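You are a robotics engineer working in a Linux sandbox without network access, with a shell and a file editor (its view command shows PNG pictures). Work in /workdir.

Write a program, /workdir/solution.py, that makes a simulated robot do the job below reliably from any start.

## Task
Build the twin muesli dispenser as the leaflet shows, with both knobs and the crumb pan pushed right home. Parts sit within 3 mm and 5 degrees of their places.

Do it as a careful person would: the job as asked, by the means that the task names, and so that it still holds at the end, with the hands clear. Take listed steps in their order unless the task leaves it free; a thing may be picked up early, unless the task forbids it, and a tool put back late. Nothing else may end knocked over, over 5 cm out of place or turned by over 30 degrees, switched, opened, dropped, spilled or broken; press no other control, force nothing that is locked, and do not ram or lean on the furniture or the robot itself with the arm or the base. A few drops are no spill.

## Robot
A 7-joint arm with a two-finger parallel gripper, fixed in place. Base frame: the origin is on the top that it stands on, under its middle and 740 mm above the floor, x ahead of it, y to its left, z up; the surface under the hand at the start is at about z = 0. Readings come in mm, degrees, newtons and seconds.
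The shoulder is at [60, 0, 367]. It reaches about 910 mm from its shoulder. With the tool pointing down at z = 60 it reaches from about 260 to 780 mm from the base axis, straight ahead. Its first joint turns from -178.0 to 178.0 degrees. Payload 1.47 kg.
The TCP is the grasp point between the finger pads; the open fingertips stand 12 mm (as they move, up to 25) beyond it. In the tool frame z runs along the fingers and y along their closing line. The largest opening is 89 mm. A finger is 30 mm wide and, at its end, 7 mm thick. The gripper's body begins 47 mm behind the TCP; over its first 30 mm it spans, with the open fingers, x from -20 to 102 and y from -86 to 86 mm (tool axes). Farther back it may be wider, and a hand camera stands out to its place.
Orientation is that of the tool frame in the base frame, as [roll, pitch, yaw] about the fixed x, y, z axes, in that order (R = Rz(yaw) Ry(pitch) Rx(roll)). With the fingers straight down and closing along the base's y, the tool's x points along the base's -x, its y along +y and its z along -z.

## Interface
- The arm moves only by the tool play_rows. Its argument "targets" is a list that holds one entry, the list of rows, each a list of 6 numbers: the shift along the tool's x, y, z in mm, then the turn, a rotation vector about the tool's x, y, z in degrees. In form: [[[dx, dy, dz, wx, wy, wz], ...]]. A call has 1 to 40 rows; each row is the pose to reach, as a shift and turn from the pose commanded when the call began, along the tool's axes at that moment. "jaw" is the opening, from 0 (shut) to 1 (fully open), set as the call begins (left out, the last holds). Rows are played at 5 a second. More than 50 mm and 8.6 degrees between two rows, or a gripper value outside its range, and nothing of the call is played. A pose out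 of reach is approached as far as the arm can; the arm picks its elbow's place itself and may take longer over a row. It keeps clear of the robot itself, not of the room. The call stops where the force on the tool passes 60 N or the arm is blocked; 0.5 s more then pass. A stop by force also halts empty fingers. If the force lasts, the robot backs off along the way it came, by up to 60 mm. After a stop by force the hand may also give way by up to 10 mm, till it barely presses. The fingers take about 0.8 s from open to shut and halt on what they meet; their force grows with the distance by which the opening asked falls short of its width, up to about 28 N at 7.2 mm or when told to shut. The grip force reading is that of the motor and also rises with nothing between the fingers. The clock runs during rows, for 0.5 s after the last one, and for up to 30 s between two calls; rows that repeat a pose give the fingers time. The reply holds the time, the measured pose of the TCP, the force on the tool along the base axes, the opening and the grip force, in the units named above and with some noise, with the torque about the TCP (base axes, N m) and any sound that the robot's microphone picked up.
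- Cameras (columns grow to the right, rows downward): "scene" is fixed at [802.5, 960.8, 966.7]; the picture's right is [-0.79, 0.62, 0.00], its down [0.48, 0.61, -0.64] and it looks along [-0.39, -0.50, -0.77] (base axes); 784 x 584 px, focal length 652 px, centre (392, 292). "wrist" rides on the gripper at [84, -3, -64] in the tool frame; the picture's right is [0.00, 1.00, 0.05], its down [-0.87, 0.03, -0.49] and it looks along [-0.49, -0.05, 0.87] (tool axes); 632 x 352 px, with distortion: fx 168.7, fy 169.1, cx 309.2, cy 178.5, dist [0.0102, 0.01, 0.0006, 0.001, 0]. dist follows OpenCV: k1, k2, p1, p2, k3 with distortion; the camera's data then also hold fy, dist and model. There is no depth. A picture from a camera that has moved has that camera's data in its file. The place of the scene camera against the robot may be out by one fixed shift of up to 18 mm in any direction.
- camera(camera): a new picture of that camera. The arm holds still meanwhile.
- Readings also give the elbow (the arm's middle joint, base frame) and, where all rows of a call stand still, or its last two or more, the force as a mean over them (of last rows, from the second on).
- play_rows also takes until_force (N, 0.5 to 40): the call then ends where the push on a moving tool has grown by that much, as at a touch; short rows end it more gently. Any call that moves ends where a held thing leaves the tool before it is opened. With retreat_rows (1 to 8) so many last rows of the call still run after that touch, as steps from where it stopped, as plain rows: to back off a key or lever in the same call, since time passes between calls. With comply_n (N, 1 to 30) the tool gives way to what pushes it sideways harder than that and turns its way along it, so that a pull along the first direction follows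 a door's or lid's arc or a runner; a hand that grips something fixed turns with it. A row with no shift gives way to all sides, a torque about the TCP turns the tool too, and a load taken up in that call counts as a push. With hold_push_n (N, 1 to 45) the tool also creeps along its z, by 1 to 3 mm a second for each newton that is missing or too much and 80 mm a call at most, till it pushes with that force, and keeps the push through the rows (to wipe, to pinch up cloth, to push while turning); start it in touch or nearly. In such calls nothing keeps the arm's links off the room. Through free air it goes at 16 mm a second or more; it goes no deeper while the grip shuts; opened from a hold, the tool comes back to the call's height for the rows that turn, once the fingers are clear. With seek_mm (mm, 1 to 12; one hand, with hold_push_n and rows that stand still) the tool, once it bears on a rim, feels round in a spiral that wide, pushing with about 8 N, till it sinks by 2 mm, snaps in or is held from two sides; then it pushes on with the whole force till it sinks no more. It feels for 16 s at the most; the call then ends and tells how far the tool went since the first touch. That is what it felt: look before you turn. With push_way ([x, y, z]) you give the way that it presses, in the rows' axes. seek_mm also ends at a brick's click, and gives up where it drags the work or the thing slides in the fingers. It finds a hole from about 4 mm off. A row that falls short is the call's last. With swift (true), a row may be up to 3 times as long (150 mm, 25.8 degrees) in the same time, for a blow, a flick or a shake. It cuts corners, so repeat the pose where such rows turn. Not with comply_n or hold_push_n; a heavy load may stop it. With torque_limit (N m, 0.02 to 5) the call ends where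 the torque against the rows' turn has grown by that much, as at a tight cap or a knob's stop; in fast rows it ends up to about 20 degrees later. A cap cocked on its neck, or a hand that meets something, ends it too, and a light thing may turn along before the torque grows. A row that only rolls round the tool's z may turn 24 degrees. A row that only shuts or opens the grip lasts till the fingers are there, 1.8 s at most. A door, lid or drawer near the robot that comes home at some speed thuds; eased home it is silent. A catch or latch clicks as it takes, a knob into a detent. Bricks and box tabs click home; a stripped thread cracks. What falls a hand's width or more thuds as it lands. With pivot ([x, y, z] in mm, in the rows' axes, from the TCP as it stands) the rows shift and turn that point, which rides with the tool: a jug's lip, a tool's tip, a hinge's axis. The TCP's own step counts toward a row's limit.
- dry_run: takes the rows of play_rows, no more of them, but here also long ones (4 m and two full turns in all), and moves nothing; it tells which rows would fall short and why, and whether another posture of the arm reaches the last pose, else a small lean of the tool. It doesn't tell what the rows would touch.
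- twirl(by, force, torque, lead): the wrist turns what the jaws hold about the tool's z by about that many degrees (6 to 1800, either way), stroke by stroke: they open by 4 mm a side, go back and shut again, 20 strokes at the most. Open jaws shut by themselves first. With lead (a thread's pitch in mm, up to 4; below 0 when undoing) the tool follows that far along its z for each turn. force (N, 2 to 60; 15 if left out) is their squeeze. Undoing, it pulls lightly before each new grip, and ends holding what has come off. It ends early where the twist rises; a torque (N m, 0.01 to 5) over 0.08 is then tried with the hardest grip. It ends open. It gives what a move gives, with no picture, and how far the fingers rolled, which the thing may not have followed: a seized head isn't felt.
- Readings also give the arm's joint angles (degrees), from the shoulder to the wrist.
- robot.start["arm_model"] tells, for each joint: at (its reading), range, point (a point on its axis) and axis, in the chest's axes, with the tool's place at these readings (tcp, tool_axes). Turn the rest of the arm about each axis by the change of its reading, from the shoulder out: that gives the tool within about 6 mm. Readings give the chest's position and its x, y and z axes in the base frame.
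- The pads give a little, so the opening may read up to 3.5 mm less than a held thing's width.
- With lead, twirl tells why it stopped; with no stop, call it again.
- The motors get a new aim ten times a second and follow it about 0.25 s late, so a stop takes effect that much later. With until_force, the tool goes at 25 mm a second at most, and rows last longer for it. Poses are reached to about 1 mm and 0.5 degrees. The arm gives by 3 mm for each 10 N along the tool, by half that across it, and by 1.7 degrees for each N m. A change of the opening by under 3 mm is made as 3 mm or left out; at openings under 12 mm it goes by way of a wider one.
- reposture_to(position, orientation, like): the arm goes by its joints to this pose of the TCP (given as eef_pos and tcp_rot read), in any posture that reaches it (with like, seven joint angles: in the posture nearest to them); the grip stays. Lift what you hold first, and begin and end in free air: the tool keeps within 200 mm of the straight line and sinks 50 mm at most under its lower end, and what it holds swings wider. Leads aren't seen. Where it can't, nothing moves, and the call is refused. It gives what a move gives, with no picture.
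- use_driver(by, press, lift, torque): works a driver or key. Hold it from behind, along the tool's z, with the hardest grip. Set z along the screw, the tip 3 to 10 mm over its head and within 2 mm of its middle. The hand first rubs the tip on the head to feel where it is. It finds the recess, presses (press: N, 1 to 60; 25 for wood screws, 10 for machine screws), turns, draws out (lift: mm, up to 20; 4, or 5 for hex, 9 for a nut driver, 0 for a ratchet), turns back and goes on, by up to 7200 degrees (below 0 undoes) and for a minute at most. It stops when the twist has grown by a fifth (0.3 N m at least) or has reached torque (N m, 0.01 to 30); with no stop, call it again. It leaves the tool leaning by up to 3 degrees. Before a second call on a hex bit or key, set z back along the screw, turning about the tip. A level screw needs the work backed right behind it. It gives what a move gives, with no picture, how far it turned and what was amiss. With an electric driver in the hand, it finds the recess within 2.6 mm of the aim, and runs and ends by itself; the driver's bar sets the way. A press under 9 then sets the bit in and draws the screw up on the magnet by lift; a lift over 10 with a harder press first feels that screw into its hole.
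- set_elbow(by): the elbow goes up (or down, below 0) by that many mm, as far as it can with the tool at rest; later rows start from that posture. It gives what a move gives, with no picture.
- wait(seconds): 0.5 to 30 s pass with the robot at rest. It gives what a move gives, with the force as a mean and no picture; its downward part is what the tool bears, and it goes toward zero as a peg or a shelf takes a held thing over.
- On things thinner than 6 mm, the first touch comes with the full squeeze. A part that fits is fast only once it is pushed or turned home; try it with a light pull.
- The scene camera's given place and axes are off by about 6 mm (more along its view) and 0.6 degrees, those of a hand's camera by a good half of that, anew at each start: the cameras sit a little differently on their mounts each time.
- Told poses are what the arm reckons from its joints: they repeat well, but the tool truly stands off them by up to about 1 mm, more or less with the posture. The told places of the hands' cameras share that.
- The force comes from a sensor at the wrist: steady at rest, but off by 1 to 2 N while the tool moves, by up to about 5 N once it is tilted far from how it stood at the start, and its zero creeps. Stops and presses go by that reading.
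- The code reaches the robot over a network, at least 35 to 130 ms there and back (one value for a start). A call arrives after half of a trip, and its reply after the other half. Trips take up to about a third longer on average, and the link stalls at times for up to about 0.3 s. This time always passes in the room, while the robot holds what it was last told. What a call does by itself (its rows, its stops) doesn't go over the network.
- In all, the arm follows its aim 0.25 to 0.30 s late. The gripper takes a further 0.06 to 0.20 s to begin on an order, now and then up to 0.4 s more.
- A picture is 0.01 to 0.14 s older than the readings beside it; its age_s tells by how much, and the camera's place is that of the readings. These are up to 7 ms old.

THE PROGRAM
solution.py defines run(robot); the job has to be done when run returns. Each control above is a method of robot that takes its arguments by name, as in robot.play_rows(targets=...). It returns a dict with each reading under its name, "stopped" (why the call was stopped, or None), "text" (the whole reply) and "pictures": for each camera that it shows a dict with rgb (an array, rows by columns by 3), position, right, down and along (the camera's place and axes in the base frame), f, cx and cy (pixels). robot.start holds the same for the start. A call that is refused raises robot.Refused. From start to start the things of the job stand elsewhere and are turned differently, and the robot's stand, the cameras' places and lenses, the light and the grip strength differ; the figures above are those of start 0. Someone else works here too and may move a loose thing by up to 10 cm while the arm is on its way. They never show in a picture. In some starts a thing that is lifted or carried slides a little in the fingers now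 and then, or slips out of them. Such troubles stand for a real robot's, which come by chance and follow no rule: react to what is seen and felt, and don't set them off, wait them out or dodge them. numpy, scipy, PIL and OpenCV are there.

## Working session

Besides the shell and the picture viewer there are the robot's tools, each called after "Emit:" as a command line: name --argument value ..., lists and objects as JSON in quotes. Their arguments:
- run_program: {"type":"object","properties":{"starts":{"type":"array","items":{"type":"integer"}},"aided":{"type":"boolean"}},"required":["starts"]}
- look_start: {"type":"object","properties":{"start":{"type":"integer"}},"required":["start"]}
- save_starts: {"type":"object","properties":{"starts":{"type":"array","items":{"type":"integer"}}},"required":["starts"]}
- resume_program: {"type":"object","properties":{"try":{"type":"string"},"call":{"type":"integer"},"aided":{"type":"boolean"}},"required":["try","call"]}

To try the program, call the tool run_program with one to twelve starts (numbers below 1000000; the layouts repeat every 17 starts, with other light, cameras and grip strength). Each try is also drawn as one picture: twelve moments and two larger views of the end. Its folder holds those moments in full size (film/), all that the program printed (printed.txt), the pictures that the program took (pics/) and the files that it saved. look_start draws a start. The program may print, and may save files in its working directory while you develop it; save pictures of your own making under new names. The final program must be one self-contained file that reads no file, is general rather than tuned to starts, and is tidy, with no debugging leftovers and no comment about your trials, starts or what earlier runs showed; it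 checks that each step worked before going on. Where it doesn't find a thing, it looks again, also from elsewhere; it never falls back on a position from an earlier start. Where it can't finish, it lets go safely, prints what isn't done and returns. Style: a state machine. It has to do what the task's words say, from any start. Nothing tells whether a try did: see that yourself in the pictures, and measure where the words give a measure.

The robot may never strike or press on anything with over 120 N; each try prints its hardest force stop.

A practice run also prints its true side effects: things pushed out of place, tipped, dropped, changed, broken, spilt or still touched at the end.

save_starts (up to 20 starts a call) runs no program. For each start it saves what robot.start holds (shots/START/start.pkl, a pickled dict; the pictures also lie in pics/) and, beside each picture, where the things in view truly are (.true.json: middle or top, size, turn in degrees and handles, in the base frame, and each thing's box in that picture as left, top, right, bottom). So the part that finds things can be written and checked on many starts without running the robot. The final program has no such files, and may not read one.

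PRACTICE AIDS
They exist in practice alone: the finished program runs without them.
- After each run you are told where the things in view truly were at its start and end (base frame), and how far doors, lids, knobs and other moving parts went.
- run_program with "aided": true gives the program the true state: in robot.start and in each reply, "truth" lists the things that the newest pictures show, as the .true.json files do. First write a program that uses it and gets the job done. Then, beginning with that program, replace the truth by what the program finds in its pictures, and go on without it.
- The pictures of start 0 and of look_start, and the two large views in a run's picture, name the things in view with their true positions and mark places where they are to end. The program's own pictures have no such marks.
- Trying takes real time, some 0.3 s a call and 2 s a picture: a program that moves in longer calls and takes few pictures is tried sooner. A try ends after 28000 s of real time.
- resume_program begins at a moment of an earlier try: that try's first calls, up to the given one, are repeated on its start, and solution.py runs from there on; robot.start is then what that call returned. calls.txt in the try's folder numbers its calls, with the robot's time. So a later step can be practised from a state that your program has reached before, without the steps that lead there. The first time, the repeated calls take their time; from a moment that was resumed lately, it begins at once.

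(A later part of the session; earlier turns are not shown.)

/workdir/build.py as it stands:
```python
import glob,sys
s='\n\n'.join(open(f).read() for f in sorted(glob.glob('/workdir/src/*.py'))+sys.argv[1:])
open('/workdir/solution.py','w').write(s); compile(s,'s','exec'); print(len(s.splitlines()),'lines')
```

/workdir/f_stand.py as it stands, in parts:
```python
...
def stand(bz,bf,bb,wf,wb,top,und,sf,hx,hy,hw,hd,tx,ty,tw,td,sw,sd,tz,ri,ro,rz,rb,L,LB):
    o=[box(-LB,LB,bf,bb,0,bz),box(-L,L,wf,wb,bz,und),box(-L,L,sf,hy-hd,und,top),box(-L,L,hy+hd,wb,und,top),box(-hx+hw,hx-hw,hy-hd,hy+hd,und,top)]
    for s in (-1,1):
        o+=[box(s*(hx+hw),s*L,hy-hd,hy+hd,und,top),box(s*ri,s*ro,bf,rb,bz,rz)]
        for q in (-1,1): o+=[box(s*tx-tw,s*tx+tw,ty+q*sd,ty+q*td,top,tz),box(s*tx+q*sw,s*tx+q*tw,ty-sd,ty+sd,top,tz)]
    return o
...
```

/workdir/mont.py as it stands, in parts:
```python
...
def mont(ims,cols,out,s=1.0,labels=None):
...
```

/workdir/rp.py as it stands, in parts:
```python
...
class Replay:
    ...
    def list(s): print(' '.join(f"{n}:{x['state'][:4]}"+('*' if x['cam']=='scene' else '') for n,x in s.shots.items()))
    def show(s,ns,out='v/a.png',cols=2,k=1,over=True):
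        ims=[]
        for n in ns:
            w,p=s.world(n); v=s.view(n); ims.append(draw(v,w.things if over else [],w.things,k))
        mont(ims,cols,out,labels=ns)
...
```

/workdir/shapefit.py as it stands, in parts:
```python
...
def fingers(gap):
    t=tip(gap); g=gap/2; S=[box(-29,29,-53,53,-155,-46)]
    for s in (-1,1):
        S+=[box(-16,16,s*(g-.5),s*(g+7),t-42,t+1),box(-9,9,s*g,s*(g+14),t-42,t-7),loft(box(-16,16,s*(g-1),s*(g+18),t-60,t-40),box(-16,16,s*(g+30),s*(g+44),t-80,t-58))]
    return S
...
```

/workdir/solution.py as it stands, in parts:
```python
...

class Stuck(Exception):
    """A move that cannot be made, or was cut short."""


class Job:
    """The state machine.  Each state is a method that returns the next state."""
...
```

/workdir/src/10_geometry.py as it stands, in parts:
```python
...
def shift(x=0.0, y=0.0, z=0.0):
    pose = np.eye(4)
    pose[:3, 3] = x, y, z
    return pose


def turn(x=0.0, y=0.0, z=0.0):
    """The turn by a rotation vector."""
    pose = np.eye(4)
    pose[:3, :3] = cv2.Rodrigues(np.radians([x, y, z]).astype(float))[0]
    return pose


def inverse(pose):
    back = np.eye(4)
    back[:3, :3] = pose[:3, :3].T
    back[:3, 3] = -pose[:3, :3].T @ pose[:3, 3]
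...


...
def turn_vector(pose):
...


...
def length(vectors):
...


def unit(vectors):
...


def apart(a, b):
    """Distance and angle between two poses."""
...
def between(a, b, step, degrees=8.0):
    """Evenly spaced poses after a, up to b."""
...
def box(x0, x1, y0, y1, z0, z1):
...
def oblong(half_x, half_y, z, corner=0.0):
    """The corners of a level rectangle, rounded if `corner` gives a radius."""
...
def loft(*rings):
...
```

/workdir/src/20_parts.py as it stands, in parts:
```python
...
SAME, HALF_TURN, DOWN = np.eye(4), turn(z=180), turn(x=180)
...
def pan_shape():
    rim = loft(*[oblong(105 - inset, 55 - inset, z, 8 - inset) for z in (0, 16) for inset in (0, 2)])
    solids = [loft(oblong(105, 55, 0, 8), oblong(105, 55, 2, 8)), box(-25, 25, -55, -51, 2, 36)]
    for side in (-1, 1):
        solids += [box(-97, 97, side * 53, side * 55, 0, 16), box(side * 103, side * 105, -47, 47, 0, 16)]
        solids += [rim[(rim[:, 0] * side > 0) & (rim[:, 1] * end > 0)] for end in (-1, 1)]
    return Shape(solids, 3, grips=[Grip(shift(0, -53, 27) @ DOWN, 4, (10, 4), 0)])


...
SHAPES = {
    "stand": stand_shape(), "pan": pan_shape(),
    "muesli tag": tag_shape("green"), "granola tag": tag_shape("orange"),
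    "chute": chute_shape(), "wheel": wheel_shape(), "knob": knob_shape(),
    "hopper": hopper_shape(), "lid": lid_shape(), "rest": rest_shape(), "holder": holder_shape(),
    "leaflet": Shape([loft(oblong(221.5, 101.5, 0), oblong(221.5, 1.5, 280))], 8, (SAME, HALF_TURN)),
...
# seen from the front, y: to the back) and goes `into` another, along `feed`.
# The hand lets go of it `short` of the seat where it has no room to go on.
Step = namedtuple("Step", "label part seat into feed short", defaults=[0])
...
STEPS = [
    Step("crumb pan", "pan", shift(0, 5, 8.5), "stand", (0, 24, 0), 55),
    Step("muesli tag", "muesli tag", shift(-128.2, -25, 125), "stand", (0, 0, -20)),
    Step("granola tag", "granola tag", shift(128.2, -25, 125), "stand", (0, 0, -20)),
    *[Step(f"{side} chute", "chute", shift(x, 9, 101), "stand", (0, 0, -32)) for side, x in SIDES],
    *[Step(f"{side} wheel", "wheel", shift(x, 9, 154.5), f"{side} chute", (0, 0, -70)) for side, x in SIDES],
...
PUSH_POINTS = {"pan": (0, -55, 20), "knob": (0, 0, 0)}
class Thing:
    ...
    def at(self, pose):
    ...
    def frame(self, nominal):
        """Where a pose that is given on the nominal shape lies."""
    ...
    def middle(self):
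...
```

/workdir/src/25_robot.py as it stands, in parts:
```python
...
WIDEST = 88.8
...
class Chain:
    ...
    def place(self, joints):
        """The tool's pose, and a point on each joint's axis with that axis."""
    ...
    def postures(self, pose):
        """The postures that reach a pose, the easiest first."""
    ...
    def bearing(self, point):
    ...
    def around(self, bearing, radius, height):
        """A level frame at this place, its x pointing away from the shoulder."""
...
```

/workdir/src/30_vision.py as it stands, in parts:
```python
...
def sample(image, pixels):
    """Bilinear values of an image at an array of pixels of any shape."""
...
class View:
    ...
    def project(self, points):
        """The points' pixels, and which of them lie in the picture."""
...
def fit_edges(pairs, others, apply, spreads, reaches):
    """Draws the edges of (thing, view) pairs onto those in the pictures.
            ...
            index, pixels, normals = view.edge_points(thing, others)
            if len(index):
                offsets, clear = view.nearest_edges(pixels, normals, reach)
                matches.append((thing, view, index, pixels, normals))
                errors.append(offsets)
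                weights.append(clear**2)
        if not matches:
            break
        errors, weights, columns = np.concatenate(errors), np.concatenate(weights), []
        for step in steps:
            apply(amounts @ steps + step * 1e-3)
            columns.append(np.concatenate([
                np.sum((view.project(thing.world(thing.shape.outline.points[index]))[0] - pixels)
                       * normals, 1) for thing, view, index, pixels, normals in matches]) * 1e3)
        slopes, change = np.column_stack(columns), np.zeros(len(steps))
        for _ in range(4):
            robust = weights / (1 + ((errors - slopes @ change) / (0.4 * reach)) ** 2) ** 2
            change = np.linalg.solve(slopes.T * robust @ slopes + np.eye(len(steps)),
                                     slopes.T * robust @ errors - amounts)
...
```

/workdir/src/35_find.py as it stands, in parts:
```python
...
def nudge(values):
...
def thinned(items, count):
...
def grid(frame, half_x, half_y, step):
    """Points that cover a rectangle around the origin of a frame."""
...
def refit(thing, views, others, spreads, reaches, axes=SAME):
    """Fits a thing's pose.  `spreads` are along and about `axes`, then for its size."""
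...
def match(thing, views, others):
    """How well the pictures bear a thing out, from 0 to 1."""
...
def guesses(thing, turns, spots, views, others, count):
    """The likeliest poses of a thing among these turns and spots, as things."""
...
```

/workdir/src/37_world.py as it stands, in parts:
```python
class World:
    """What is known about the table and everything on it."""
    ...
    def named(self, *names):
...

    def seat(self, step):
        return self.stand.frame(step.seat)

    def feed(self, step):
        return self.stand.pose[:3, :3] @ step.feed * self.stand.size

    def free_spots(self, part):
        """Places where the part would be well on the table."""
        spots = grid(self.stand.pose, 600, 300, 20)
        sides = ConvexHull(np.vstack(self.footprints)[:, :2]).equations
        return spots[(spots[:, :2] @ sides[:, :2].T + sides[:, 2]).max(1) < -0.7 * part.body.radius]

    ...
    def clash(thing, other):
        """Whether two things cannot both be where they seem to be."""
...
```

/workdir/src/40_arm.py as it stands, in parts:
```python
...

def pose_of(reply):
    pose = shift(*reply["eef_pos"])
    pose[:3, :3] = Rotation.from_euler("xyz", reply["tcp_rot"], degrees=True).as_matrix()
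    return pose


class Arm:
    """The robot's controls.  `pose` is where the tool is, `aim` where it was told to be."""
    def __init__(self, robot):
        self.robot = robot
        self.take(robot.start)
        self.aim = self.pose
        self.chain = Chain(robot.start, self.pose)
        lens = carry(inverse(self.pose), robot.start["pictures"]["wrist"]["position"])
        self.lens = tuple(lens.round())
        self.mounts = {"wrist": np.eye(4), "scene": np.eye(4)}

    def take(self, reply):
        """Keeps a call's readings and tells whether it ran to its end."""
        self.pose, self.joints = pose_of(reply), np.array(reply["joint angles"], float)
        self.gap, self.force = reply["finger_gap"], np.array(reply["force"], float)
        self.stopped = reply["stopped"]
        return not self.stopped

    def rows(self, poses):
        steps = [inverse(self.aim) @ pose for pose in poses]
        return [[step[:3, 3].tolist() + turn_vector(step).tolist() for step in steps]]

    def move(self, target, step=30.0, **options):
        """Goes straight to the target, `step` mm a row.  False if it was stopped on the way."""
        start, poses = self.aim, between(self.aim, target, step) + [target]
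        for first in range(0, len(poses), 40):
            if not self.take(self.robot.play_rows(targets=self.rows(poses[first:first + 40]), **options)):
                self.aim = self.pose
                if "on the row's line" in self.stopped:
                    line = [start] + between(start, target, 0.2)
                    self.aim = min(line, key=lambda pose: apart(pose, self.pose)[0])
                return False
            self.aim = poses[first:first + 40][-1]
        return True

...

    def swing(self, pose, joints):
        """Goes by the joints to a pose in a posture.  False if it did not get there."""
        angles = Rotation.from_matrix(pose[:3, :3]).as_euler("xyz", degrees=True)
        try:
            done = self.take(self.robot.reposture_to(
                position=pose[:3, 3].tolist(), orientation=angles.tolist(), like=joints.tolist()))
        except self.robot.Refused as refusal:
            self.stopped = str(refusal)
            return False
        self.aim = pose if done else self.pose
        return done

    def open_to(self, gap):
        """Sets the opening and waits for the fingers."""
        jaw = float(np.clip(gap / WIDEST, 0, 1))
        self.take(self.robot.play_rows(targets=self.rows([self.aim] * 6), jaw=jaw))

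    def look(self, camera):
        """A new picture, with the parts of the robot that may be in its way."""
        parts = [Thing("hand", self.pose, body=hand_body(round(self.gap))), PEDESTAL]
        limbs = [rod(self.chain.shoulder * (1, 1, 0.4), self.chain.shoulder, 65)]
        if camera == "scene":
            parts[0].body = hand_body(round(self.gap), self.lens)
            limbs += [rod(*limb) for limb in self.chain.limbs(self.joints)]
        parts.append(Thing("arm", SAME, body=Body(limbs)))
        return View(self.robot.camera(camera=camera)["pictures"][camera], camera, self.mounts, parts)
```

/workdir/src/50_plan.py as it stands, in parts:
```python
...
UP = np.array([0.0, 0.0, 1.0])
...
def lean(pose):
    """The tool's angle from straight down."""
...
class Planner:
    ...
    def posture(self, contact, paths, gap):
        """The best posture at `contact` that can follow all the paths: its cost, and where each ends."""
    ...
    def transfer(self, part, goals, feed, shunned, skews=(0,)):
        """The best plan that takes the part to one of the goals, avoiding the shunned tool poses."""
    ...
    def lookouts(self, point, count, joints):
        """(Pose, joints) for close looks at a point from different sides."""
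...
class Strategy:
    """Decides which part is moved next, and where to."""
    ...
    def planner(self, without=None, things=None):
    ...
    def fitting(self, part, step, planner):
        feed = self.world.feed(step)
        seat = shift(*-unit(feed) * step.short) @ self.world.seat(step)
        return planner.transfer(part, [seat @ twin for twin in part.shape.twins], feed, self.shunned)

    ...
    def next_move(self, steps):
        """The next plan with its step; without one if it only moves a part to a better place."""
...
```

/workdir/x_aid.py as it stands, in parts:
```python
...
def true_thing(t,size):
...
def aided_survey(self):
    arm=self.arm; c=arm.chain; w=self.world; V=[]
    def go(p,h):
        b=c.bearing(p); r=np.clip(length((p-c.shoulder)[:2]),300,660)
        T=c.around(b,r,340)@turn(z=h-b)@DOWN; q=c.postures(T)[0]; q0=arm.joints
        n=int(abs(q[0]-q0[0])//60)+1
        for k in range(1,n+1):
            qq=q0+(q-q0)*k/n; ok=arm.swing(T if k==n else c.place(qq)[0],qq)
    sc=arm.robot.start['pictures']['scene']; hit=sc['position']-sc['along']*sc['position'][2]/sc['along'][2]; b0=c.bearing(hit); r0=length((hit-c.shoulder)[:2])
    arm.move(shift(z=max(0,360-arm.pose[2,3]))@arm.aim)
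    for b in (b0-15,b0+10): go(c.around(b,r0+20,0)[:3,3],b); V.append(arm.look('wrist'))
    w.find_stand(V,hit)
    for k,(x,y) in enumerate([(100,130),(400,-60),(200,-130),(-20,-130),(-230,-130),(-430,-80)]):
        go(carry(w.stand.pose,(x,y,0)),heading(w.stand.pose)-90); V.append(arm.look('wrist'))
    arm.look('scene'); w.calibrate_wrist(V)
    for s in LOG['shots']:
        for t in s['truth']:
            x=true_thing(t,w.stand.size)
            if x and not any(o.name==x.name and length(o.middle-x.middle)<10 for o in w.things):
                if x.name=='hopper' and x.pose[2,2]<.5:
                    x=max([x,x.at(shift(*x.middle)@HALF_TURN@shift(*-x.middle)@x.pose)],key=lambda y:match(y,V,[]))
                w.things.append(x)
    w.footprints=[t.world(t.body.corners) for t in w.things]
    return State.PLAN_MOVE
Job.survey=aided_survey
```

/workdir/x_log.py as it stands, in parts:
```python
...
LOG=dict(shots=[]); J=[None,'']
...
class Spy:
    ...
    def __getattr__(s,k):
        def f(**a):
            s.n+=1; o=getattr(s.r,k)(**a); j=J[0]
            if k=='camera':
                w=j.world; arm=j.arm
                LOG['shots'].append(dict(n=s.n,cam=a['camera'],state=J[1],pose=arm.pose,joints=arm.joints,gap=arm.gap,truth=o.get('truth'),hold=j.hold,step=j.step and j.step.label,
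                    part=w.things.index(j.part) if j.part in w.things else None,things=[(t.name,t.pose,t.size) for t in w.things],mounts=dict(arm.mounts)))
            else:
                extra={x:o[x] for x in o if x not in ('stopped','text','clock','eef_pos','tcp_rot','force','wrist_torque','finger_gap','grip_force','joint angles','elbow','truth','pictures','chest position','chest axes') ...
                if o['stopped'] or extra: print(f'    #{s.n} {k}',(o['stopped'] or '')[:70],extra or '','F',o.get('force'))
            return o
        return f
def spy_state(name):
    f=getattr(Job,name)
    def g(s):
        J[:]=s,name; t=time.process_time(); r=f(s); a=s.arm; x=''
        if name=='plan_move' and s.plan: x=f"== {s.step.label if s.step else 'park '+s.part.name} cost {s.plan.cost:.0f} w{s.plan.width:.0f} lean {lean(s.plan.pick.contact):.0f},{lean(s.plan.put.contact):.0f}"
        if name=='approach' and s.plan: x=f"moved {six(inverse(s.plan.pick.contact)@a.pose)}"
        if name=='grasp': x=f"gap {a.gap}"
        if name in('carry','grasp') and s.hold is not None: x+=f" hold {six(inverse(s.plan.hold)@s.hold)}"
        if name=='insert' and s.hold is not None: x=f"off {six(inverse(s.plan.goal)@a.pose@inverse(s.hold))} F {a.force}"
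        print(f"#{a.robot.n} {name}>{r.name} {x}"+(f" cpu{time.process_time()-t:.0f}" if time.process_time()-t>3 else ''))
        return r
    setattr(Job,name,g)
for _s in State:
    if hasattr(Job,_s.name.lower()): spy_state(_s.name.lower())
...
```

```bash
cd /workdir && python3 - <<'E'
def sub(p,a,b):
    s=open(p).read(); assert a in s,(p,a); open(p,'w').write(s.replace(a,b))
p='src/20_parts.py'
sub(p,'''# The hand lets go of it `short` of the seat where it has no room to go on.''','''# Where the hand has no room at the seat, it sets the part down `short` of it, to the front.''')
sub(p,'"stand", (0, 24, 0), 55)','"stand", (0, 0, -16), 55)')
sub(p,'''    rim = loft(*[oblong(105 - inset, 55 - inset, z, 8 - inset) for z in (0, 16) for inset in (0, 2)])''','''    rim = loft(*[oblong(105 - inset, 55 - inset, z, 8 - inset) for z in (0, 14.5) for inset in (0, 2)])''')
sub(p,"side * 55, 0, 16), box(side * 103, side * 105, -47, 47, 0, 16)]","side * 55, 0, 14.5), box(side * 103, side * 105, -47, 47, 0, 14.5)]")
p='src/30_vision.py'
sub(p,'''        errors, weights, columns = np.concatenate(errors), np.concatenate(weights), []
''','''        errors, weights, columns = np.concatenate(errors), np.concatenate(weights), []
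        weights /= max(1, weights.sum() / 40 / len(matches))  # points on one edge err alike
''')
p='src/50_plan.py'
sub(p,'''        feed = self.world.feed(step)
        seat = shift(*-unit(feed) * step.short) @ self.world.seat(step)
        return planner.transfer(part, [seat @ twin for twin in part.shape.twins], feed, self.shunned)''','''        return planner.transfer(part, self.world.goals(step), self.world.feed(step), self.shunned)''')
p='src/40_arm.py'
s=open(p).read(); a=s.index('    def move('); b=s.index('    def swing(')
s=s[:a]+'''    def trace(self, poses, **options):
        """Goes through the poses, one a row."""
        poses = poses + poses[-1:]
        for first in range(0, len(poses), 40):
            batch = poses[first:first + 40]
            self.take(self.robot.play_rows(targets=self.rows(batch), **options), batch[-1])

    def move(self, target, step=30.0, **options):
        """Goes straight to the target, `step` mm a row."""
        self.trace(between(self.aim, target, step), **options)

    def move_by(self, offset, step=30.0, **options):
        self.move(shift(*offset) @ self.aim, step, **options)

    def settle(self, target):
        """Goes the last bit to the target, making up for the play in the joints."""
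        for _ in range(3):
            if max(apart(target, self.pose)) > 0.35:
                self.move(target @ inverse(self.pose) @ self.aim, 6)

'''+s[b:]
a=s.index('    def swing('); b=s.index('    def look(')
s=s[:a]+'''    def swing(self, pose, joints):
        """Goes by the joints to a pose in a posture."""
        legs = int(np.abs((joints - self.joints) / (50, 50, 50, 50, 60, 60, 120)).max()) + 1
        stops = np.linspace(self.joints, joints, legs + 1)
        for before, stop, target in zip(stops, stops[1:], [*self.chain.place(stops)[0][1:-1], pose]):
            angles = Rotation.from_matrix(target[:3, :3]).as_euler("xyz", degrees=True)
            try:
                self.take(self.robot.reposture_to(position=target[:3, 3].tolist(),
                                                  orientation=angles.tolist(), like=stop.tolist()), target)
            except self.robot.Refused:
                marks = [self.aim, *self.chain.place(np.linspace(before, stop, 9))[0][1:-1], target]
                self.trace([row for a, b in zip(marks, marks[1:]) for row in between(a, b, 30)])

    def open_to(self, gap):
        """Sets the opening and waits for the fingers."""
        self.trace([self.aim] * 5, jaw=float(np.clip(gap / WIDEST, 0, 1)))

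'''+s[b:]
a=s.index('    def take('); b=s.index('    def rows(')
s=s[:a]+'''    def take(self, reply, aim):
        """Keeps a call's readings, and raises Stuck if it did not get to its aim."""
        self.pose, self.joints = pose_of(reply), np.array(reply["joint angles"], float)
        self.gap, self.force = reply["finger_gap"], np.array(reply["force"], float)
        self.aim = aim
        if reply["stopped"] or max(apart(aim, self.pose)) > 8:
            self.aim = self.pose
            raise Stuck(reply["stopped"] or "the arm fell short")

'''+s[b:]
s=s.replace('''        self.take(robot.start)
        self.aim = self.pose
''','''        self.take(robot.start, pose_of(robot.start))
''').replace('''def pose_of(reply):''','''class Stuck(Exception):
    """A move that cannot be made, or was cut short."""


def pose_of(reply):''')
open(p,'w').write(s)

p='src/37_world.py'
sub(p,'''    def seat(self, step):
        return self.stand.frame(step.seat)
''','''    def seat(self, step):
        """Where a step's part belongs, going by the part that takes it."""
        for host in STEPS:
            if host.label == step.into and host.label in self.seated:
                return self.seated[host.label].frame(inverse(host.seat) @ step.seat)
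        return self.stand.frame(step.seat)

    def goals(self, step):
        """The poses in which the hand may leave a step's part."""
        return [self.seat(step) @ shift(y=-step.short) @ twin for twin in SHAPES[step.part].twins]
''')
s=open(p).read()
s+='''
    def follow(self, thing, views):
        """Finds a loose thing anew at or near its place.  Tells how well it shows there."""
        others = [other for other in self.things if other is not thing]
        pivot = shift(*thing.middle[:2])
        level = inverse(pivot) @ thing.pose
        turns = [turn(z=angle) @ level for angle in np.arange(0, 360, 480 / (thing.body.radius + 10))]
        found = []
        for k, guess in enumerate([thing.at(thing.pose), *guesses(thing, turns, grid(pivot, 112, 112, 4), views, others, 5)]):
            refit(guess, views, others, (4, 4, 0, 0, 0, 4), (5, 4, 3, 2, 1.5))
            if k == 0 or not any(self.clash(guess, other) for other in others):
                found.append((match(guess, views, others) - 0.05 * (k > 0), guess))
        score, best = max(found, key=lambda entry: entry[0])
        thing.pose = best.pose
        return score

    def follow_held(self, part, view):
        """Finds how the part sits between the pads.  Tells how well it shows there."""
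        tool, others = view.robot_parts[0].pose, [other for other in self.things if other is not part]
        pads = tool @ shift(z=15)
        turns = [pads @ turn(y=angle) @ inverse(pads) @ part.pose for angle in range(-30, 31, 3)]
        spots = grid(tool @ turn(x=90), 12, 12, 1.5) - tool[:3, 3]
        found = []
        for k, guess in enumerate([part.at(part.pose), *guesses(part, turns, spots, [view], [], 3)]):
            refit(guess, [view], others, (2, 0.15, 1.5, 0.15, 4, 4 if part.name == "lid" else 0.15), (5, 4, 3, 2, 1.5), tool)
            found.append((match(guess, [view], others) - 0.05 * (k > 0), guess))
        score, best = max(found, key=lambda entry: entry[0])
        part.pose = best.pose
        return score

    def follow_stand(self, views):
        """Finds the stand anew, with all that is fitted to it: it slides easily."""
        built = [self.stand, *self.seated.values()]
        poses = [thing.pose for thing in built]

        def apply(values):
            for thing, pose in zip(built, poses):
                thing.pose = poses[0] @ nudge(values) @ inverse(poses[0]) @ pose

        fit_edges([(self.stand, view) for view in views], self.things, apply, (3, 3, 0, 0, 0, 1.5), (7, 5, 3, 2, 1.5))
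        return match(self.stand, views, self.things)
'''
open(p,'w').write(s)
E
cat > src/60_job.py <<'E'
# --------------------------------------------------------------------------
# The job
# --------------------------------------------------------------------------

State = enum.Enum("State", "SURVEY SEARCH CHOOSE APPROACH GRASP CARRY INSERT RELEASE PUSH CHECK "
                           "RECOVER FINISH DONE")

TOUCH = 2.2  # newtons that tell of a touch; about twice as many slide the stand
GIVE = 0.15  # mm by which the arm gives sideways to each newton


class Job:
    """The state machine.  Each state is a method that returns the next state."""

    def __init__(self, robot):
        self.arm = Arm(robot)
        self.world = World(self.arm.mounts)
        self.strategy = Strategy(self.arm, self.world)
        self.plan = self.step = self.part = None
        self.hold = None  # the tool's pose on the part, while it is held

    def run(self):
        state = State.SURVEY
        while state is not State.DONE:
            try:
                state = getattr(self, state.name.lower())()
            except Stuck as trouble:
                print(f"{state.name}: {trouble}")
                state = State.RECOVER

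    # ---- what the states share

    @property
    def goal(self):
        goals = self.world.goals(self.step) if self.step else [self.plan.goal]
        return min(goals, key=lambda goal: apart(goal, self.plan.goal)[1])

    @property
    def feed(self):
        return self.world.feed(self.step) if self.step else -20 * UP

    def look(self):
        """A picture from the hand, which also tells anew how a held part sits in it."""
        if self.hold is not None:
            self.part.pose = self.arm.pose @ inverse(self.hold)
        view = self.arm.look("wrist")
        if self.hold is not None:
            self.world.follow_held(self.part, view)
            self.hold = inverse(self.part.pose) @ self.arm.pose
        return view

    def travel(self, pose, joints):
        """Goes to a pose in free air, round everything that is known."""
        arm, held, load = self.arm, None, np.zeros((0, 3))
        if self.hold is not None:
            held = self.part
            load = held.at(inverse(self.hold)).world(thinned(held.shape.skin, 300))
        route = self.strategy.planner(held).route(arm.joints, joints, arm.gap, load)
        if not route:
            raise Stuck("there is no clear way")
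        for stop in route[:-1]:
            arm.swing(arm.chain.place(stop)[0], stop)
        arm.swing(pose, joints)

    def creep(self, end, way, free):
        """Feels along `way` to a little past the place `end`, giving way sideways.

        `free` is the force reading without any touch.  Returns how far short of
        `end` the tool was stopped, or None if nothing stopped it.
        """
        arm, rubs = self.arm, 0
        while True:
            push, short = arm.force - free, (end - arm.pose[:3, 3]) @ way
            against, sideways = -push @ way, push - way * (push @ way)
            sideways *= GIVE * (length(sideways) > 0.8)
            rubs = rubs + 1 if against > TOUCH else 0
            if rubs > (2 if sideways.any() and short > 3 else 0):
                return short
            if short < -5:
                return None
            stride = 0 if rubs else 1 if short < 3 or against > 1 else 2
            arm.move_by(sideways + stride * way)

    # ---- the states

    def survey(self):
        return State.CHOOSE

    def choose(self):
        steps = [step for step in STEPS if step.label not in self.world.seated]
        if not steps:
            return State.FINISH
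        self.plan, self.step = self.strategy.next_move(steps)
        if not self.plan:
            return State.FINISH
        self.part = self.plan.part
        return State.APPROACH

    def approach(self):
        arm, part, pick = self.arm, self.part, self.plan.pick
        self.travel(*pick.empty)
        arm.open_to(pick.opening)
        views = []
        for pose in (pick.empty[0], shift(*pick.back) @ pick.contact):
            arm.move(pose)
            views.append(self.look())
            self.world.follow(part, views)
            contact = min((part.pose @ twin @ self.plan.take for twin in part.shape.twins),
                          key=lambda pose: sum(apart(pose, pick.contact)))
            if max(apart(contact, pick.contact)) > 5:
                arm.move(pick.empty[0])
                return State.CHOOSE
        arm.move(shift(*pick.back * 0.7) @ contact, 10)
        arm.settle(shift(*pick.back * 0.7) @ contact)
        arm.move_by(-pick.back * 0.7, 4, until_force=5)
        return State.GRASP

    def grasp(self):
        arm, plan = self.arm, self.plan
        arm.open_to(0)
        if not plan.width - 4.5 < arm.gap < plan.width + 3 or arm.gap < 1.2:
            raise Stuck("the fingers did not close on the part")
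        self.hold = plan.hold
        arm.move_by(30 * UP, 5)
        self.look()
        arm.move(plan.pick.loaded[0], 20)
        return State.CARRY

    def carry(self):
        arm, put, world = self.arm, self.plan.put, self.world
        self.travel(*put.loaded)
        views = [self.look()]
        if self.step:
            world.follow_stand(views)
        arm.move(shift(*-self.feed) @ self.goal @ self.hold, 15)
        views.append(self.look())
        if self.step:
            world.follow_stand(views)
            if self.step.into in world.seated:
                refit(world.seated[self.step.into], views, world.things, (0.6, 0.6, 0, 0, 0, 0.6), (4, 3, 2, 1.5))
        return State.INSERT

    def insert(self):
        arm, way, target = self.arm, unit(self.feed), self.goal @ self.hold
        arm.settle(shift(*-self.feed) @ target)
        free, across = arm.force, self.world.stand.pose[:3, 0]
        for x, y in ((0, 1), (0, -1), (1, 0), (-1, 0), (1, 1), (-1, -1), (1, -1), (-1, 1)):
            short = self.creep(target[:3, 3], way, free)
            if short is None:
                break
            if short < 4:
                arm.move_by(-0.5 * way)
                return State.RELEASE
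            arm.move_by(-4 * way)
            arm.settle(shift(*1.5 * (x * across + y * np.cross(way, across)) - (short + 3) * way) @ target)
        raise Stuck("the part does not go in")

    def release(self):
        arm, put = self.arm, self.plan.put
        self.part.pose, self.hold = arm.pose @ inverse(self.hold), None
        arm.open_to(put.opening)
        arm.move_by(put.back, 10)
        self.views = [self.look()]
        arm.move(put.empty[0])
        return State.PUSH if self.step and self.step.part in PUSH_POINTS else State.CHECK

    def push(self):
        arm, part, world = self.arm, self.part, self.world
        world.follow_stand(self.views)
        way = world.stand.pose[:3, 1]
        home = part.at(world.seat(self.step)).world(PUSH_POINTS[part.name])
        stroke = max(1, (home - part.world(PUSH_POINTS[part.name])) @ way) * way
        push = self.strategy.planner(part).push(home - stroke, stroke)
        if not push:
            raise Stuck("there is no room to push")
        arm.open_to(0)
        self.travel(*push.empty)
        arm.move(shift(*push.back) @ push.contact, 15)
        free, end = arm.force, shift(*stroke) @ push.contact
        arm.move(shift(*-5 * way) @ end, 4)
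        self.short = self.creep(end[:3, 3], way, free)
        arm.move(shift(*push.back) @ push.contact, 10)
        self.views = [self.look()]
        arm.move(push.empty[0])
        return State.CHECK

    def check(self):
        world = self.world
        self.views.append(self.look())
        if self.step:
            self.part.pose = world.seat(self.step)
            world.seated[self.step.label] = self.part
            world.follow_stand(self.views)
        return State.CHOOSE

    def recover(self):
        self.look()
        return State.DONE

    def finish(self):
        return State.DONE


def run(robot):
    Job(robot).run()
E
python3 - <<'E'
def sub(p,a,b):
    s=open(p).read(); assert a in s,(p,a); open(p,'w').write(s.replace(a,b))
sub('x_aid.py','State.PLAN_MOVE','State.CHOOSE')
sub('x_aid.py','''        n=int(abs(q[0]-q0[0])//60)+1
        for k in range(1,n+1):
            qq=q0+(q-q0)*k/n; ok=arm.swing(T if k==n else c.place(qq)[0],qq)
''','''        arm.swing(T,q)
''')
s=open('x_log.py').read(); a=s.index('def spy_state'); b=s.index('for _s in State')
s=s[:a]+'''NOTE=[]
def f1(v): return ','.join(f'{x:.1f}'.replace('-0.0','0').replace('0.0','0') if abs(x)<9.9 else f'{x:.0f}' for x in v)
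def spy_state(name):
    f=getattr(Job,name)
    def g(s):
        J[:]=s,name; t=time.process_time(); a=s.arm; x=''; r=None
        try: r=f(s); return r
        finally:
            if name=='choose' and s.plan and r==State.APPROACH: x=f"== {s.step.label if s.step else 'park '+s.part.name} cost {s.plan.cost:.0f} w{s.plan.width:.0f} lean {lean(s.plan.pick.contact):.0f},{lean(s.plan.put.contact):.0f}"
            if name=='grasp': x=f"gap {a.gap}"
            if name=='insert' and s.hold is not None: x=f"off {f1(((a.pose@inverse(s.hold))-s.goal)[:3,3]@s.world.stand.pose[:3,:3])}"
            print(f"#{a.robot.n} {name}>{r and r.name[:4]} {x} "+' '.join(NOTE)+(f" cpu{time.process_time()-t:.0f}" if time.process_time()-t>6 else '')); NOTE.clear()
    setattr(Job,name,g)
def spy_fit(name):
    f=getattr(World,name)
    def g(s,*a,**k):
        t=s.stand if 'stand' in name else a[0]; p=t.pose; m=t.middle; r=f(s,*a,**k)
        R=J[0].arm.pose[:3,:3] if 'held' in name else s.stand.pose[:3,:3]
        q=min((t.pose@w for w in t.shape.twins),key=lambda q:apart(p,q)[1])
        d=np.r_[(t.middle-m)@R,turn_vector(q@inverse(p))@R]
        NOTE.append(f"{name[7:] or t.name[:4]}[{f1(d[[0,2,4]] if 'held' in name else d[[0,1,5]])}|{float(r)*100:.0f}]"); return r
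    setattr(World,name,g)
for _s in ('follow','follow_held','follow_stand'): spy_fit(_s)
_creep=Job.creep
def creep(s,end,way,free,*x,**kw):
    a=s.arm; take=a.take; tr=[]; R=s.world.stand.pose[:3,:3]
    def t(*k): take(*k); tr.append(np.r_[(a.pose[:3,3]-end)@R,(a.force-free)@R])
    a.take=t; r='?'
    try: r=_creep(s,end,way,free,*x,**kw); return r
    finally:
        del a.take; LOG.setdefault('creeps',[]).append((a.robot.n,s.step and s.step.label,np.array(tr)))
        if tr: NOTE.append(f"creep({f1([r]) if isinstance(r,float) else r} Fmax {f1(abs(np.array(tr))[:,3:].max(0))})")
Job.creep=creep
'''+s[b:]
open('x_log.py','w').write(s)
E
python3 build.py x_aid.py x_log.py
```

```text
1730 lines
```

Emit:
run_program --starts '[2]' --aided true

```text
start 2: the program ran to its end; ended at 43 s after 31 calls; force stops 0; side effects: none; picture: runs/013_start2/film.png
truly, at the start (base frame, mm): crumb pan middle [302.0, 413.0, 16.0], turned 124.0 degrees; muesli tag middle [227.0, 635.0, 26.0], turned -48.0 degrees; chute middle [236.0, 115.0, 44.0], turned 133.0 degrees; paddle wheel middle [329.0, 169.0, 18.0], turned 107.0 degrees; portion knob middle [537.0, -15.0, 20.0], turned 166.0 degrees; hopper middle [270.0, 3.0, 79.0], turned -58.0 degrees; hopper lid middle [448.0, 197.0, 15.0], turned 131.0 degrees; granola tag middle [475.0, 15.0, 26.0], turned -21.0 degrees; chute middle [22.0, 480.0, 44.0], turned -62.0 degrees; paddle wheel middle [111.0, 603.0, 18.0], turned 139.0 degrees; portion knob middle [274.0, 591.0, 20.0], turned 138.0 degrees; hopper middle [-45.0, 632.0, 70.0], turned 138.0 degrees; hopper lid middle [99.0, 753.0, 15.0], turned -86.0 degrees; parts rest middle [490.0, 1.0, 10.0], turned 161.0 degrees; hopper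 holder middle [270.0, 3.0, 10.0], turned 122.0 degrees; dispenser stand middle [172.0, 335.0, 65.0], turned 123.0 degrees
truly, at the end (base frame, mm): crumb pan middle [350.0, 389.0, 16.0], turned 124.0 degrees; muesli tag middle [227.0, 635.0, 26.0], turned -48.0 degrees; chute middle [236.0, 115.0, 44.0], turned 133.0 degrees; paddle wheel middle [329.0, 169.0, 18.0], turned 107.0 degrees; portion knob middle [537.0, -15.0, 20.0], turned 166.0 degrees; hopper middle [270.0, 3.0, 79.0], turned -58.0 degrees; hopper lid middle [448.0, 197.0, 15.0], turned 131.0 degrees; granola tag middle [475.0, 15.0, 26.0], turned -21.0 degrees; chute middle [22.0, 480.0, 44.0], turned -62.0 degrees; paddle wheel middle [111.0, 603.0, 18.0], turned 139.0 degrees; portion knob middle [274.0, 591.0, 20.0], turned 138.0 degrees; hopper middle [-45.0, 632.0, 70.0], turned 138.0 degrees; hopper lid middle [99.0, 753.0, 15.0], turned -86.0 degrees; parts rest middle [248.0, 617.0, 10.0], turned 138.0 degrees; dispenser stand middle [172.0, 335.0, 65.0], turned 123.0 degrees; hopper holder middle [270.0, 3.0, 10.0], turned 122.0 degrees
#20 survey>CHOO  
#20 choose>APPR == crumb pan cost 11 w4 lean 0,0 
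#29 approach>GRAS  pan[0.6,0,-0.2|41] pan[0,0,0|21]
#30 grasp>None gap 0.0 
GRASP: the fingers did not close on the part
#31 recover>DONE
```

```bash
cd /workdir && export OMP_NUM_THREADS=1 OPENBLAS_NUM_THREADS=1; cat > t.py <<'E'
from rp import *
R=Replay('013_start2'); R.list()
for n in list(R.shots)[-4:]:
    print(n,R.shots[n]['pose'][:3,3],[t['centre'] for t in R.shots[n]['truth'] if 'pan' in t['name']])
R.show(list(R.shots)[-3:-1])
E
python3 t.py
```

```text
4:surv 6:surv 8:surv 11:surv 13:surv 15:surv 17:surv 19:surv 20:surv* 25:appr 27:appr 31:reco
20 [473.4  23.1 339.6] [[302.0, 413.0, 16.0]]
25 [343.9 441.  198.2] [[302.0, 413.0, 16.0]]
27 [344.2 441.3  94.2] [[350.0, 389.0, 16.0]]
31 [344.  442.1  39.4] [[350.0, 389.0, 16.0]]
```

View /workdir/v/a.png

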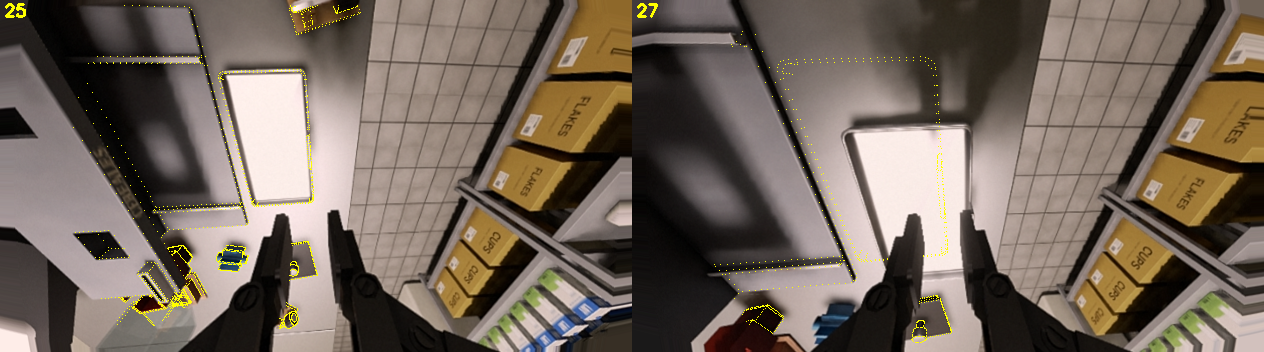

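```bash
cd /workdir && cat > ed.py <<'E'
def sub(p,a,b):
    s=open(p).read(); assert s.count(a)>=1,(p,a); open(p,'w').write(s.replace(a,b))
def cut(p,a,b,new):
    s=open(p).read(); i=s.index(a); j=s.index(b,i+1) if b else len(s); open(p,'w').write(s[:i]+new+s[j:])
PARTS,ROBOT,VIS,FIND,WORLD,ARM,PLAN,JOB=['src/%s.py'%n for n in ('20_parts','25_robot','30_vision','35_find','37_world','40_arm','50_plan','60_job')]
E
python3 - <<'E'
from ed import *
cut(WORLD,'    def follow(self','    def follow_held','''    def follow(self, thing, views):
        """Finds a loose thing anew at or near its place.  Tells how well it shows there.

        The newest view decides, as the thing may have been moved since the others.
        """
        others, newest = [other for other in self.things if other is not thing], views[-1:]
        pivot = shift(*thing.middle[:2])
        turns = [turn(z=angle) @ inverse(pivot) @ thing.pose
                 for angle in np.arange(0, 360, 480 / (thing.body.radius + 10))]
        found = []
        for k, guess in enumerate([thing.at(thing.pose), *guesses(thing, turns, grid(pivot, 112, 112, 4), newest, others, 5)]):
            refit(guess, newest if k else views, others, (4, 4, 0, 0, 0, 4), (5, 4, 3, 2, 1.5))
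            if k == 0 or not any(self.clash(guess, other) for other in others):
                found.append((match(guess, newest, others) - 0.08 * (k > 0), guess))
        score, best = max(found, key=lambda entry: entry[0])
        thing.pose = best.pose
        return score

''')
cut(JOB,'    def approach','    def grasp','''    def approach(self):
        arm, part, pick = self.arm, self.part, self.plan.pick
        self.travel(*pick.empty)
        arm.open_to(pick.opening)
        self.views, hover = [], shift(*pick.back) @ pick.contact

        def contact():
            self.views.append(self.look())
            self.world.follow(part, self.views)
            pose = min((part.pose @ twin @ self.plan.take for twin in part.shape.twins),
                       key=lambda pose: sum(apart(pose, pick.contact)))
            if max(apart(pose, pick.contact)) > 5:
                raise Stuck(f"the {part.name} is not where it was")
            return pose

        contact()
        self.way_back = [pick.empty[0]]
        arm.move(hover)
        close = shift(*0.7 * pick.back) @ contact()
        self.way_back.append(hover)
        arm.move(close, 10)
        arm.settle(close)
        arm.move_by(-0.7 * pick.back, 4, until_force=5)
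        contact()
        return State.GRASP

''')
sub(JOB,'''        self.hold = plan.hold
        arm.move_by(30 * UP, 5)
''','''        self.hold, self.way_back = plan.hold, [plan.pick.loaded[0]]
        arm.move_by(30 * UP, 5)
''')
sub(JOB,'''            raise Stuck("the fingers did''','''            arm.open_to(plan.pick.opening)
            raise Stuck("the fingers did''')
sub(JOB,'''            raise Stuck("there is no clear way")
''','''            raise Stuck("there is no clear way")
        self.way_back = []
''')
sub(JOB,'''        arm.move(shift(*-self.feed) @ self.goal @ self.hold, 15)
''','''        self.way_back = [put.loaded[0]]
        arm.move(shift(*-self.feed) @ self.goal @ self.hold, 15)
''')
sub(JOB,'''        free, across = arm''','''        self.way_back.append(arm.aim)
        free, across = arm''')
sub(JOB,'''        arm.open_to(put.opening)
''','''        arm.open_to(put.opening)
        self.way_back = [put.empty[0]]
''')
sub(JOB,'''        arm.move(shift(*push.back) @ push.contact, 15)
''','''        self.way_back = [push.empty[0]]
        arm.move(shift(*push.back) @ push.contact, 15)
        self.way_back.append(arm.aim)
''')
sub(JOB,'''while it is held
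''','''while it is held
        self.views = []  # the pictures since anything was last moved
        self.way_back = []  # poses that lead back to free air, the nearest last
        self.troubles = 0
''')
cut(JOB,'    def check','    def finish','''    def check(self):
        world, part = self.world, self.part
        self.views.append(self.look())
        if self.step:
            world.follow_stand(self.views)
            part.pose = world.seat(self.step)
            world.follow_seated(part, self.views)
            part.pose = world.seat(self.step)
            world.seated[self.step.label] = part
        return State.CHOOSE

    def recover(self):
        self.troubles += 1
        if self.hold is not None and self.arm.gap < max(1.2, self.plan.width - 8):
            self.hold = None
            self.world.things.remove(self.part)
        while self.way_back:
            self.arm.move(self.way_back.pop(), 10)
        self.look()
        if self.troubles > 6:
            return State.FINISH
        return State.SEARCH if self.hold is None else State.CARRY

    def search(self):
        return State.CHOOSE

''')
open(WORLD,'a').write('''
    def follow_seated(self, part, views):
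        refit(part, views, self.things, (2, 2, 2, 2, 2, 2), (5, 4, 3, 2, 1.5))
        return match(part, views, self.things)
''')
sub('x_log.py',"'follow_stand'):","'follow_stand','follow_seated'):")
sub('x_log.py',"else d[[0,1,5]])","else d if 'seat' in name else d[[0,1,5]])")
sub('x_log.py',"mounts=dict(arm.mounts)","mounts=dict(arm.mounts),seated={k:w.things.index(t) for k,t in w.seated.items()}")
sub('x_aid.py','''    w.footprints=''','''    for r in w.named('rest'):
        for e in self.strategy.planner().lookouts(r.middle,2,arm.joints): self.travel(*e); arm.look('wrist')
    w.footprints=''')
sub('x_aid.py',"arm.look('scene'); w.cal","T=c.around(c.bearing(w.stand.world((-430,0,0))),300,420)@DOWN; arm.swing(T,c.postures(T)[0]); self.aside=T,arm.joints\n    arm.look('scene'); w.cal")
open('x_aid.py','a').write('''
def aided_search(self):
    w=self.world
    if self.part not in w.things:
        self.travel(*self.aside); self.arm.look('scene')
        for t in LOG['shots'][-1]['truth']:
            x=true_thing(t,w.stand.size)
            if x and x.name==self.part.name and not any(o.name==x.name and length(o.middle-x.middle)<20 for o in w.things):
                print('fell',t)
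                if t['tilt']!=(90 if x.name in('wheel','knob') else 0): return State.FINISH
                w.things.append(x); return State.CHOOSE
        return State.FINISH
    return State.CHOOSE
Job.search=aided_search
''')
E
python3 build.py x_aid.py x_log.py
```

```text
1784 lines
```

Emit:
run_program --starts '[2]' --aided true

```text
start 2: the program ran to its end; ended at 84 s after 58 calls; force stops 0; side effects: none; picture: runs/014_start2/film.png
truly, at the start (base frame, mm): crumb pan middle [302.0, 413.0, 16.0], turned 124.0 degrees; muesli tag middle [227.0, 635.0, 26.0], turned -48.0 degrees; chute middle [236.0, 115.0, 44.0], turned 133.0 degrees; paddle wheel middle [329.0, 169.0, 18.0], turned 107.0 degrees; portion knob middle [537.0, -15.0, 20.0], turned 166.0 degrees; hopper middle [270.0, 3.0, 79.0], turned -58.0 degrees; hopper lid middle [448.0, 197.0, 15.0], turned 131.0 degrees; granola tag middle [475.0, 15.0, 26.0], turned -21.0 degrees; chute middle [22.0, 480.0, 44.0], turned -62.0 degrees; paddle wheel middle [111.0, 603.0, 18.0], turned 139.0 degrees; portion knob middle [274.0, 591.0, 20.0], turned 138.0 degrees; hopper middle [-45.0, 632.0, 70.0], turned 138.0 degrees; hopper lid middle [99.0, 753.0, 15.0], turned -86.0 degrees; parts rest middle [490.0, 1.0, 10.0], turned 161.0 degrees; hopper holder middle [270.0, 3.0, 10.0], turned 122.0 degrees; dispenser stand middle [172.0, 335.0, 65.0], turned 123.0 degrees
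truly, at the end (base frame, mm): crumb pan middle [261.0, 390.0, 23.0], turned 123.0 degrees; muesli tag middle [227.0, 635.0, 26.0], turned -48.0 degrees; chute middle [236.0, 115.0, 44.0], turned 133.0 degrees; paddle wheel middle [329.0, 169.0, 18.0], turned 107.0 degrees; portion knob middle [537.0, -15.0, 20.0], turned 166.0 degrees; hopper middle [270.0, 3.0, 79.0], turned -58.0 degrees; hopper lid middle [448.0, 197.0, 15.0], turned 131.0 degrees; granola tag middle [475.0, 15.0, 26.0], turned -21.0 degrees; chute middle [22.0, 480.0, 44.0], turned -62.0 degrees; paddle wheel middle [111.0, 603.0, 18.0], turned 139.0 degrees; portion knob middle [274.0, 591.0, 20.0], turned 138.0 degrees; hopper middle [-45.0, 632.0, 70.0], turned 138.0 degrees; hopper lid middle [99.0, 753.0, 15.0], turned -86.0 degrees; hopper holder middle [270.0, 3.0, 10.0], turned 122.0 degrees; parts rest middle [490.0, 1.0, 10.0], turned 161.0 degrees
#32 survey>CHOO  
#32 choose>APPR == crumb pan cost 11 w4 lean 0,0 
#45 approach>GRAS  pan[0.6,0.2,-0.2|43] pan[-0.1,0.2,-0.3|47] pan[-5.0,-1.0,0.1|42]
#49 grasp>CARR gap 4.0 held[-0.1,-0.4,0.4|40]
#53 carry>INSE  held[0.4,0.1,0|46] stand[-0.6,-0.3,0.4|49] held[11,-12,-16|7] stand[0.6,2.1,-0.9|12]
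    #54 play_rows stopped in row 3: the held thing left the tool; the commanded pose is   F [0.1, 0.1, 0.0]
#54 insert>None off 2.7,1.1,19 
INSERT: stopped in row 3: the held thing left the tool; the commanded pose is now the measured one
#56 recover>SEAR  
fell {'name': 'crumb pan', 'centre': [261.0, 390.0, 23.0], 'size': [202.0, 106.0, 35.0], 'yaw': 123.0, 'tilt': 8, 'foot_top_z': [-1.0, 48.0]}
#58 search>FINI  
#58 finish>DONE
```

```bash
cd /workdir && export OMP_NUM_THREADS=1 OPENBLAS_NUM_THREADS=1; cat > t.py <<'E'
from rp import *
R=Replay('014_start2'); R.list()
for n in list(R.shots)[-6:]:
    print(n,R.shots[n]['pose'][:3,3],R.shots[n]['gap'],[(t['centre'],t['tilt']) for t in R.shots[n]['truth'] if 'pan' in t['name']])
R.show(list(R.shots)[-6:-5]+list(R.shots)[-4:-1])
E
python3 t.py; sed -n 44,58p runs/014_start2/calls.txt
```

```text
4:surv 6:surv 8:surv 11:surv 13:surv 15:surv 17:surv 19:surv 21:surv* 24:surv 26:surv 29:surv 32:surv 37:appr 39:appr 45:appr 48:gras 51:carr 53:carr 56:reco 58:sear*
45 [343.4 441.2  40.1] 23.5 [([302.0, 413.0, 16.0], 0)]
48 [343.7 441.4  69.6] 4.0 [([302.0, 413.0, 45.0], 0)]
51 [255.8 390.  219.7] 4.0 [([213.0, 362.0, 195.0], 0)]
53 [258.8 392.3  64.6] 16.7 [([232.0, 374.0, 84.0], 62)]
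56 [255.6 390.7 219.8] 0.0 [([261.0, 390.0, 23.0], 8)]
58 [360.   -6.5 419.9] 0.0 [([261.0, 390.0, 23.0], 8)]
44 63.5 s play_rows
45 63.6 s camera
46 66.4 s play_rows
47 68.4 s play_rows
48 68.5 s camera
49 71.1 s play_rows
50 72.3 s reposture_to
51 72.4 s camera
52 75.6 s play_rows
53 75.7 s camera
54 77.1 s play_rows
55 81.3 s play_rows
56 81.4 s camera
57 84.2 s reposture_to
58 84.3 s camera
```

View /workdir/v/a.png

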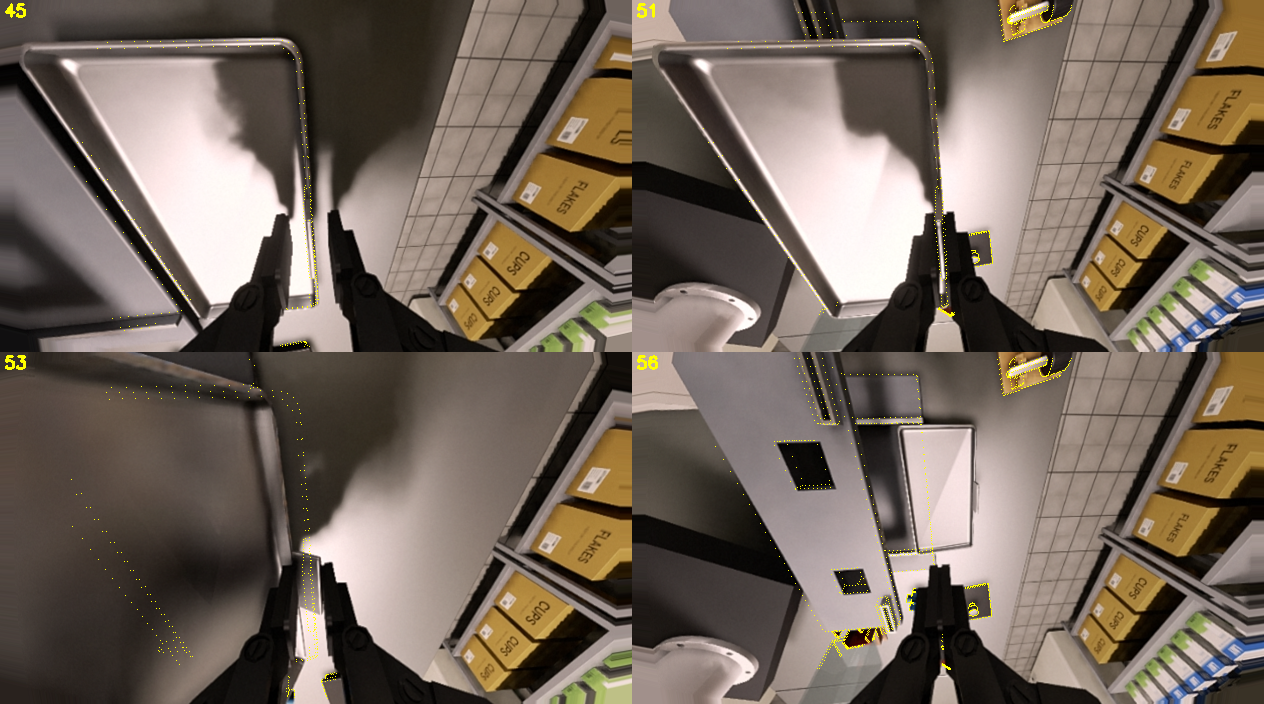

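```bash
cd /workdir && export OMP_NUM_THREADS=1 OPENBLAS_NUM_THREADS=1; cat > t.py <<'E'
from rp import *
import matplotlib; matplotlib.use('Agg'); import matplotlib.pyplot as plt
R=Replay('014_start2'); fig,ax=plt.subplots(1,3,figsize=(13,4.6))
w,p=R.world(45)
for a,(nm,mk,rng) in zip(ax,[('x+',lambda u,z,t:(u,t,z),(90,110)),('x-',lambda u,z,t:(-u,t,z),(90,110)),('y+',lambda u,z,t:(t,u,z),(40,60))]):
    U,Z=np.meshgrid(np.arange(*rng,.2),np.arange(-2,20,.2)); img=np.zeros(U.shape+(3,))
    for c,n in enumerate((37,39,45)):
        v=R.view(n); acc=0
        for t in np.arange(-20,21,2.):
            acc=acc+sample(v.tone,v.project(p.world(np.stack(mk(U,Z,U*0+t),-1)))[0]).mean(-1)
        g=abs(np.gradient(acc,axis=1)); img[...,c]=(g/g.max())**.7
    a.imshow(img,origin='lower',extent=(*rng,-2,20)); a.set_title(nm)
plt.tight_layout(); plt.savefig('v/a.png',dpi=80)
E
python3 t.py
```

```text
Traceback (most recent call last):
  File "/workdir/t.py", line 2, in <module>
    import matplotlib; matplotlib.use('Agg'); import matplotlib.pyplot as plt
    ^^^^^^^^^^^^^^^^^
ModuleNotFoundError: No module named 'matplotlib'
```

```bash
cd /workdir && export OMP_NUM_THREADS=1 OPENBLAS_NUM_THREADS=1; cat > t.py <<'E'
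from rp import *
R=Replay('014_start2'); ims=[]
w,p=R.world(45)
for nm,mk,rng in [('x+',lambda u,z,t:(u,t,z),(90,110)),('x-',lambda u,z,t:(-u,t,z),(90,110)),('y+',lambda u,z,t:(t,u,z),(40,60))]:
    U,Z=np.meshgrid(np.arange(*rng,1/15),np.arange(20,-2,-1/15)); img=np.zeros(U.shape+(3,))
    for c,n in enumerate((37,39,45)):
        v=R.view(n); acc=0
        for t in np.arange(-20,21,2.):
            acc=acc+sample(v.tone,v.project(p.world(np.stack(mk(U,Z,U*0+t),-1)))[0]).mean(-1)
        g=abs(np.gradient(acc,axis=1)); img[...,c]=(g/g.max())**.7
    img[::75]=.5; img[:,::75]=.5; ims.append((img*255).astype(np.uint8))
mont(ims,3,'v/a.png')
E
python3 t.py
```

```text
(no output)
```

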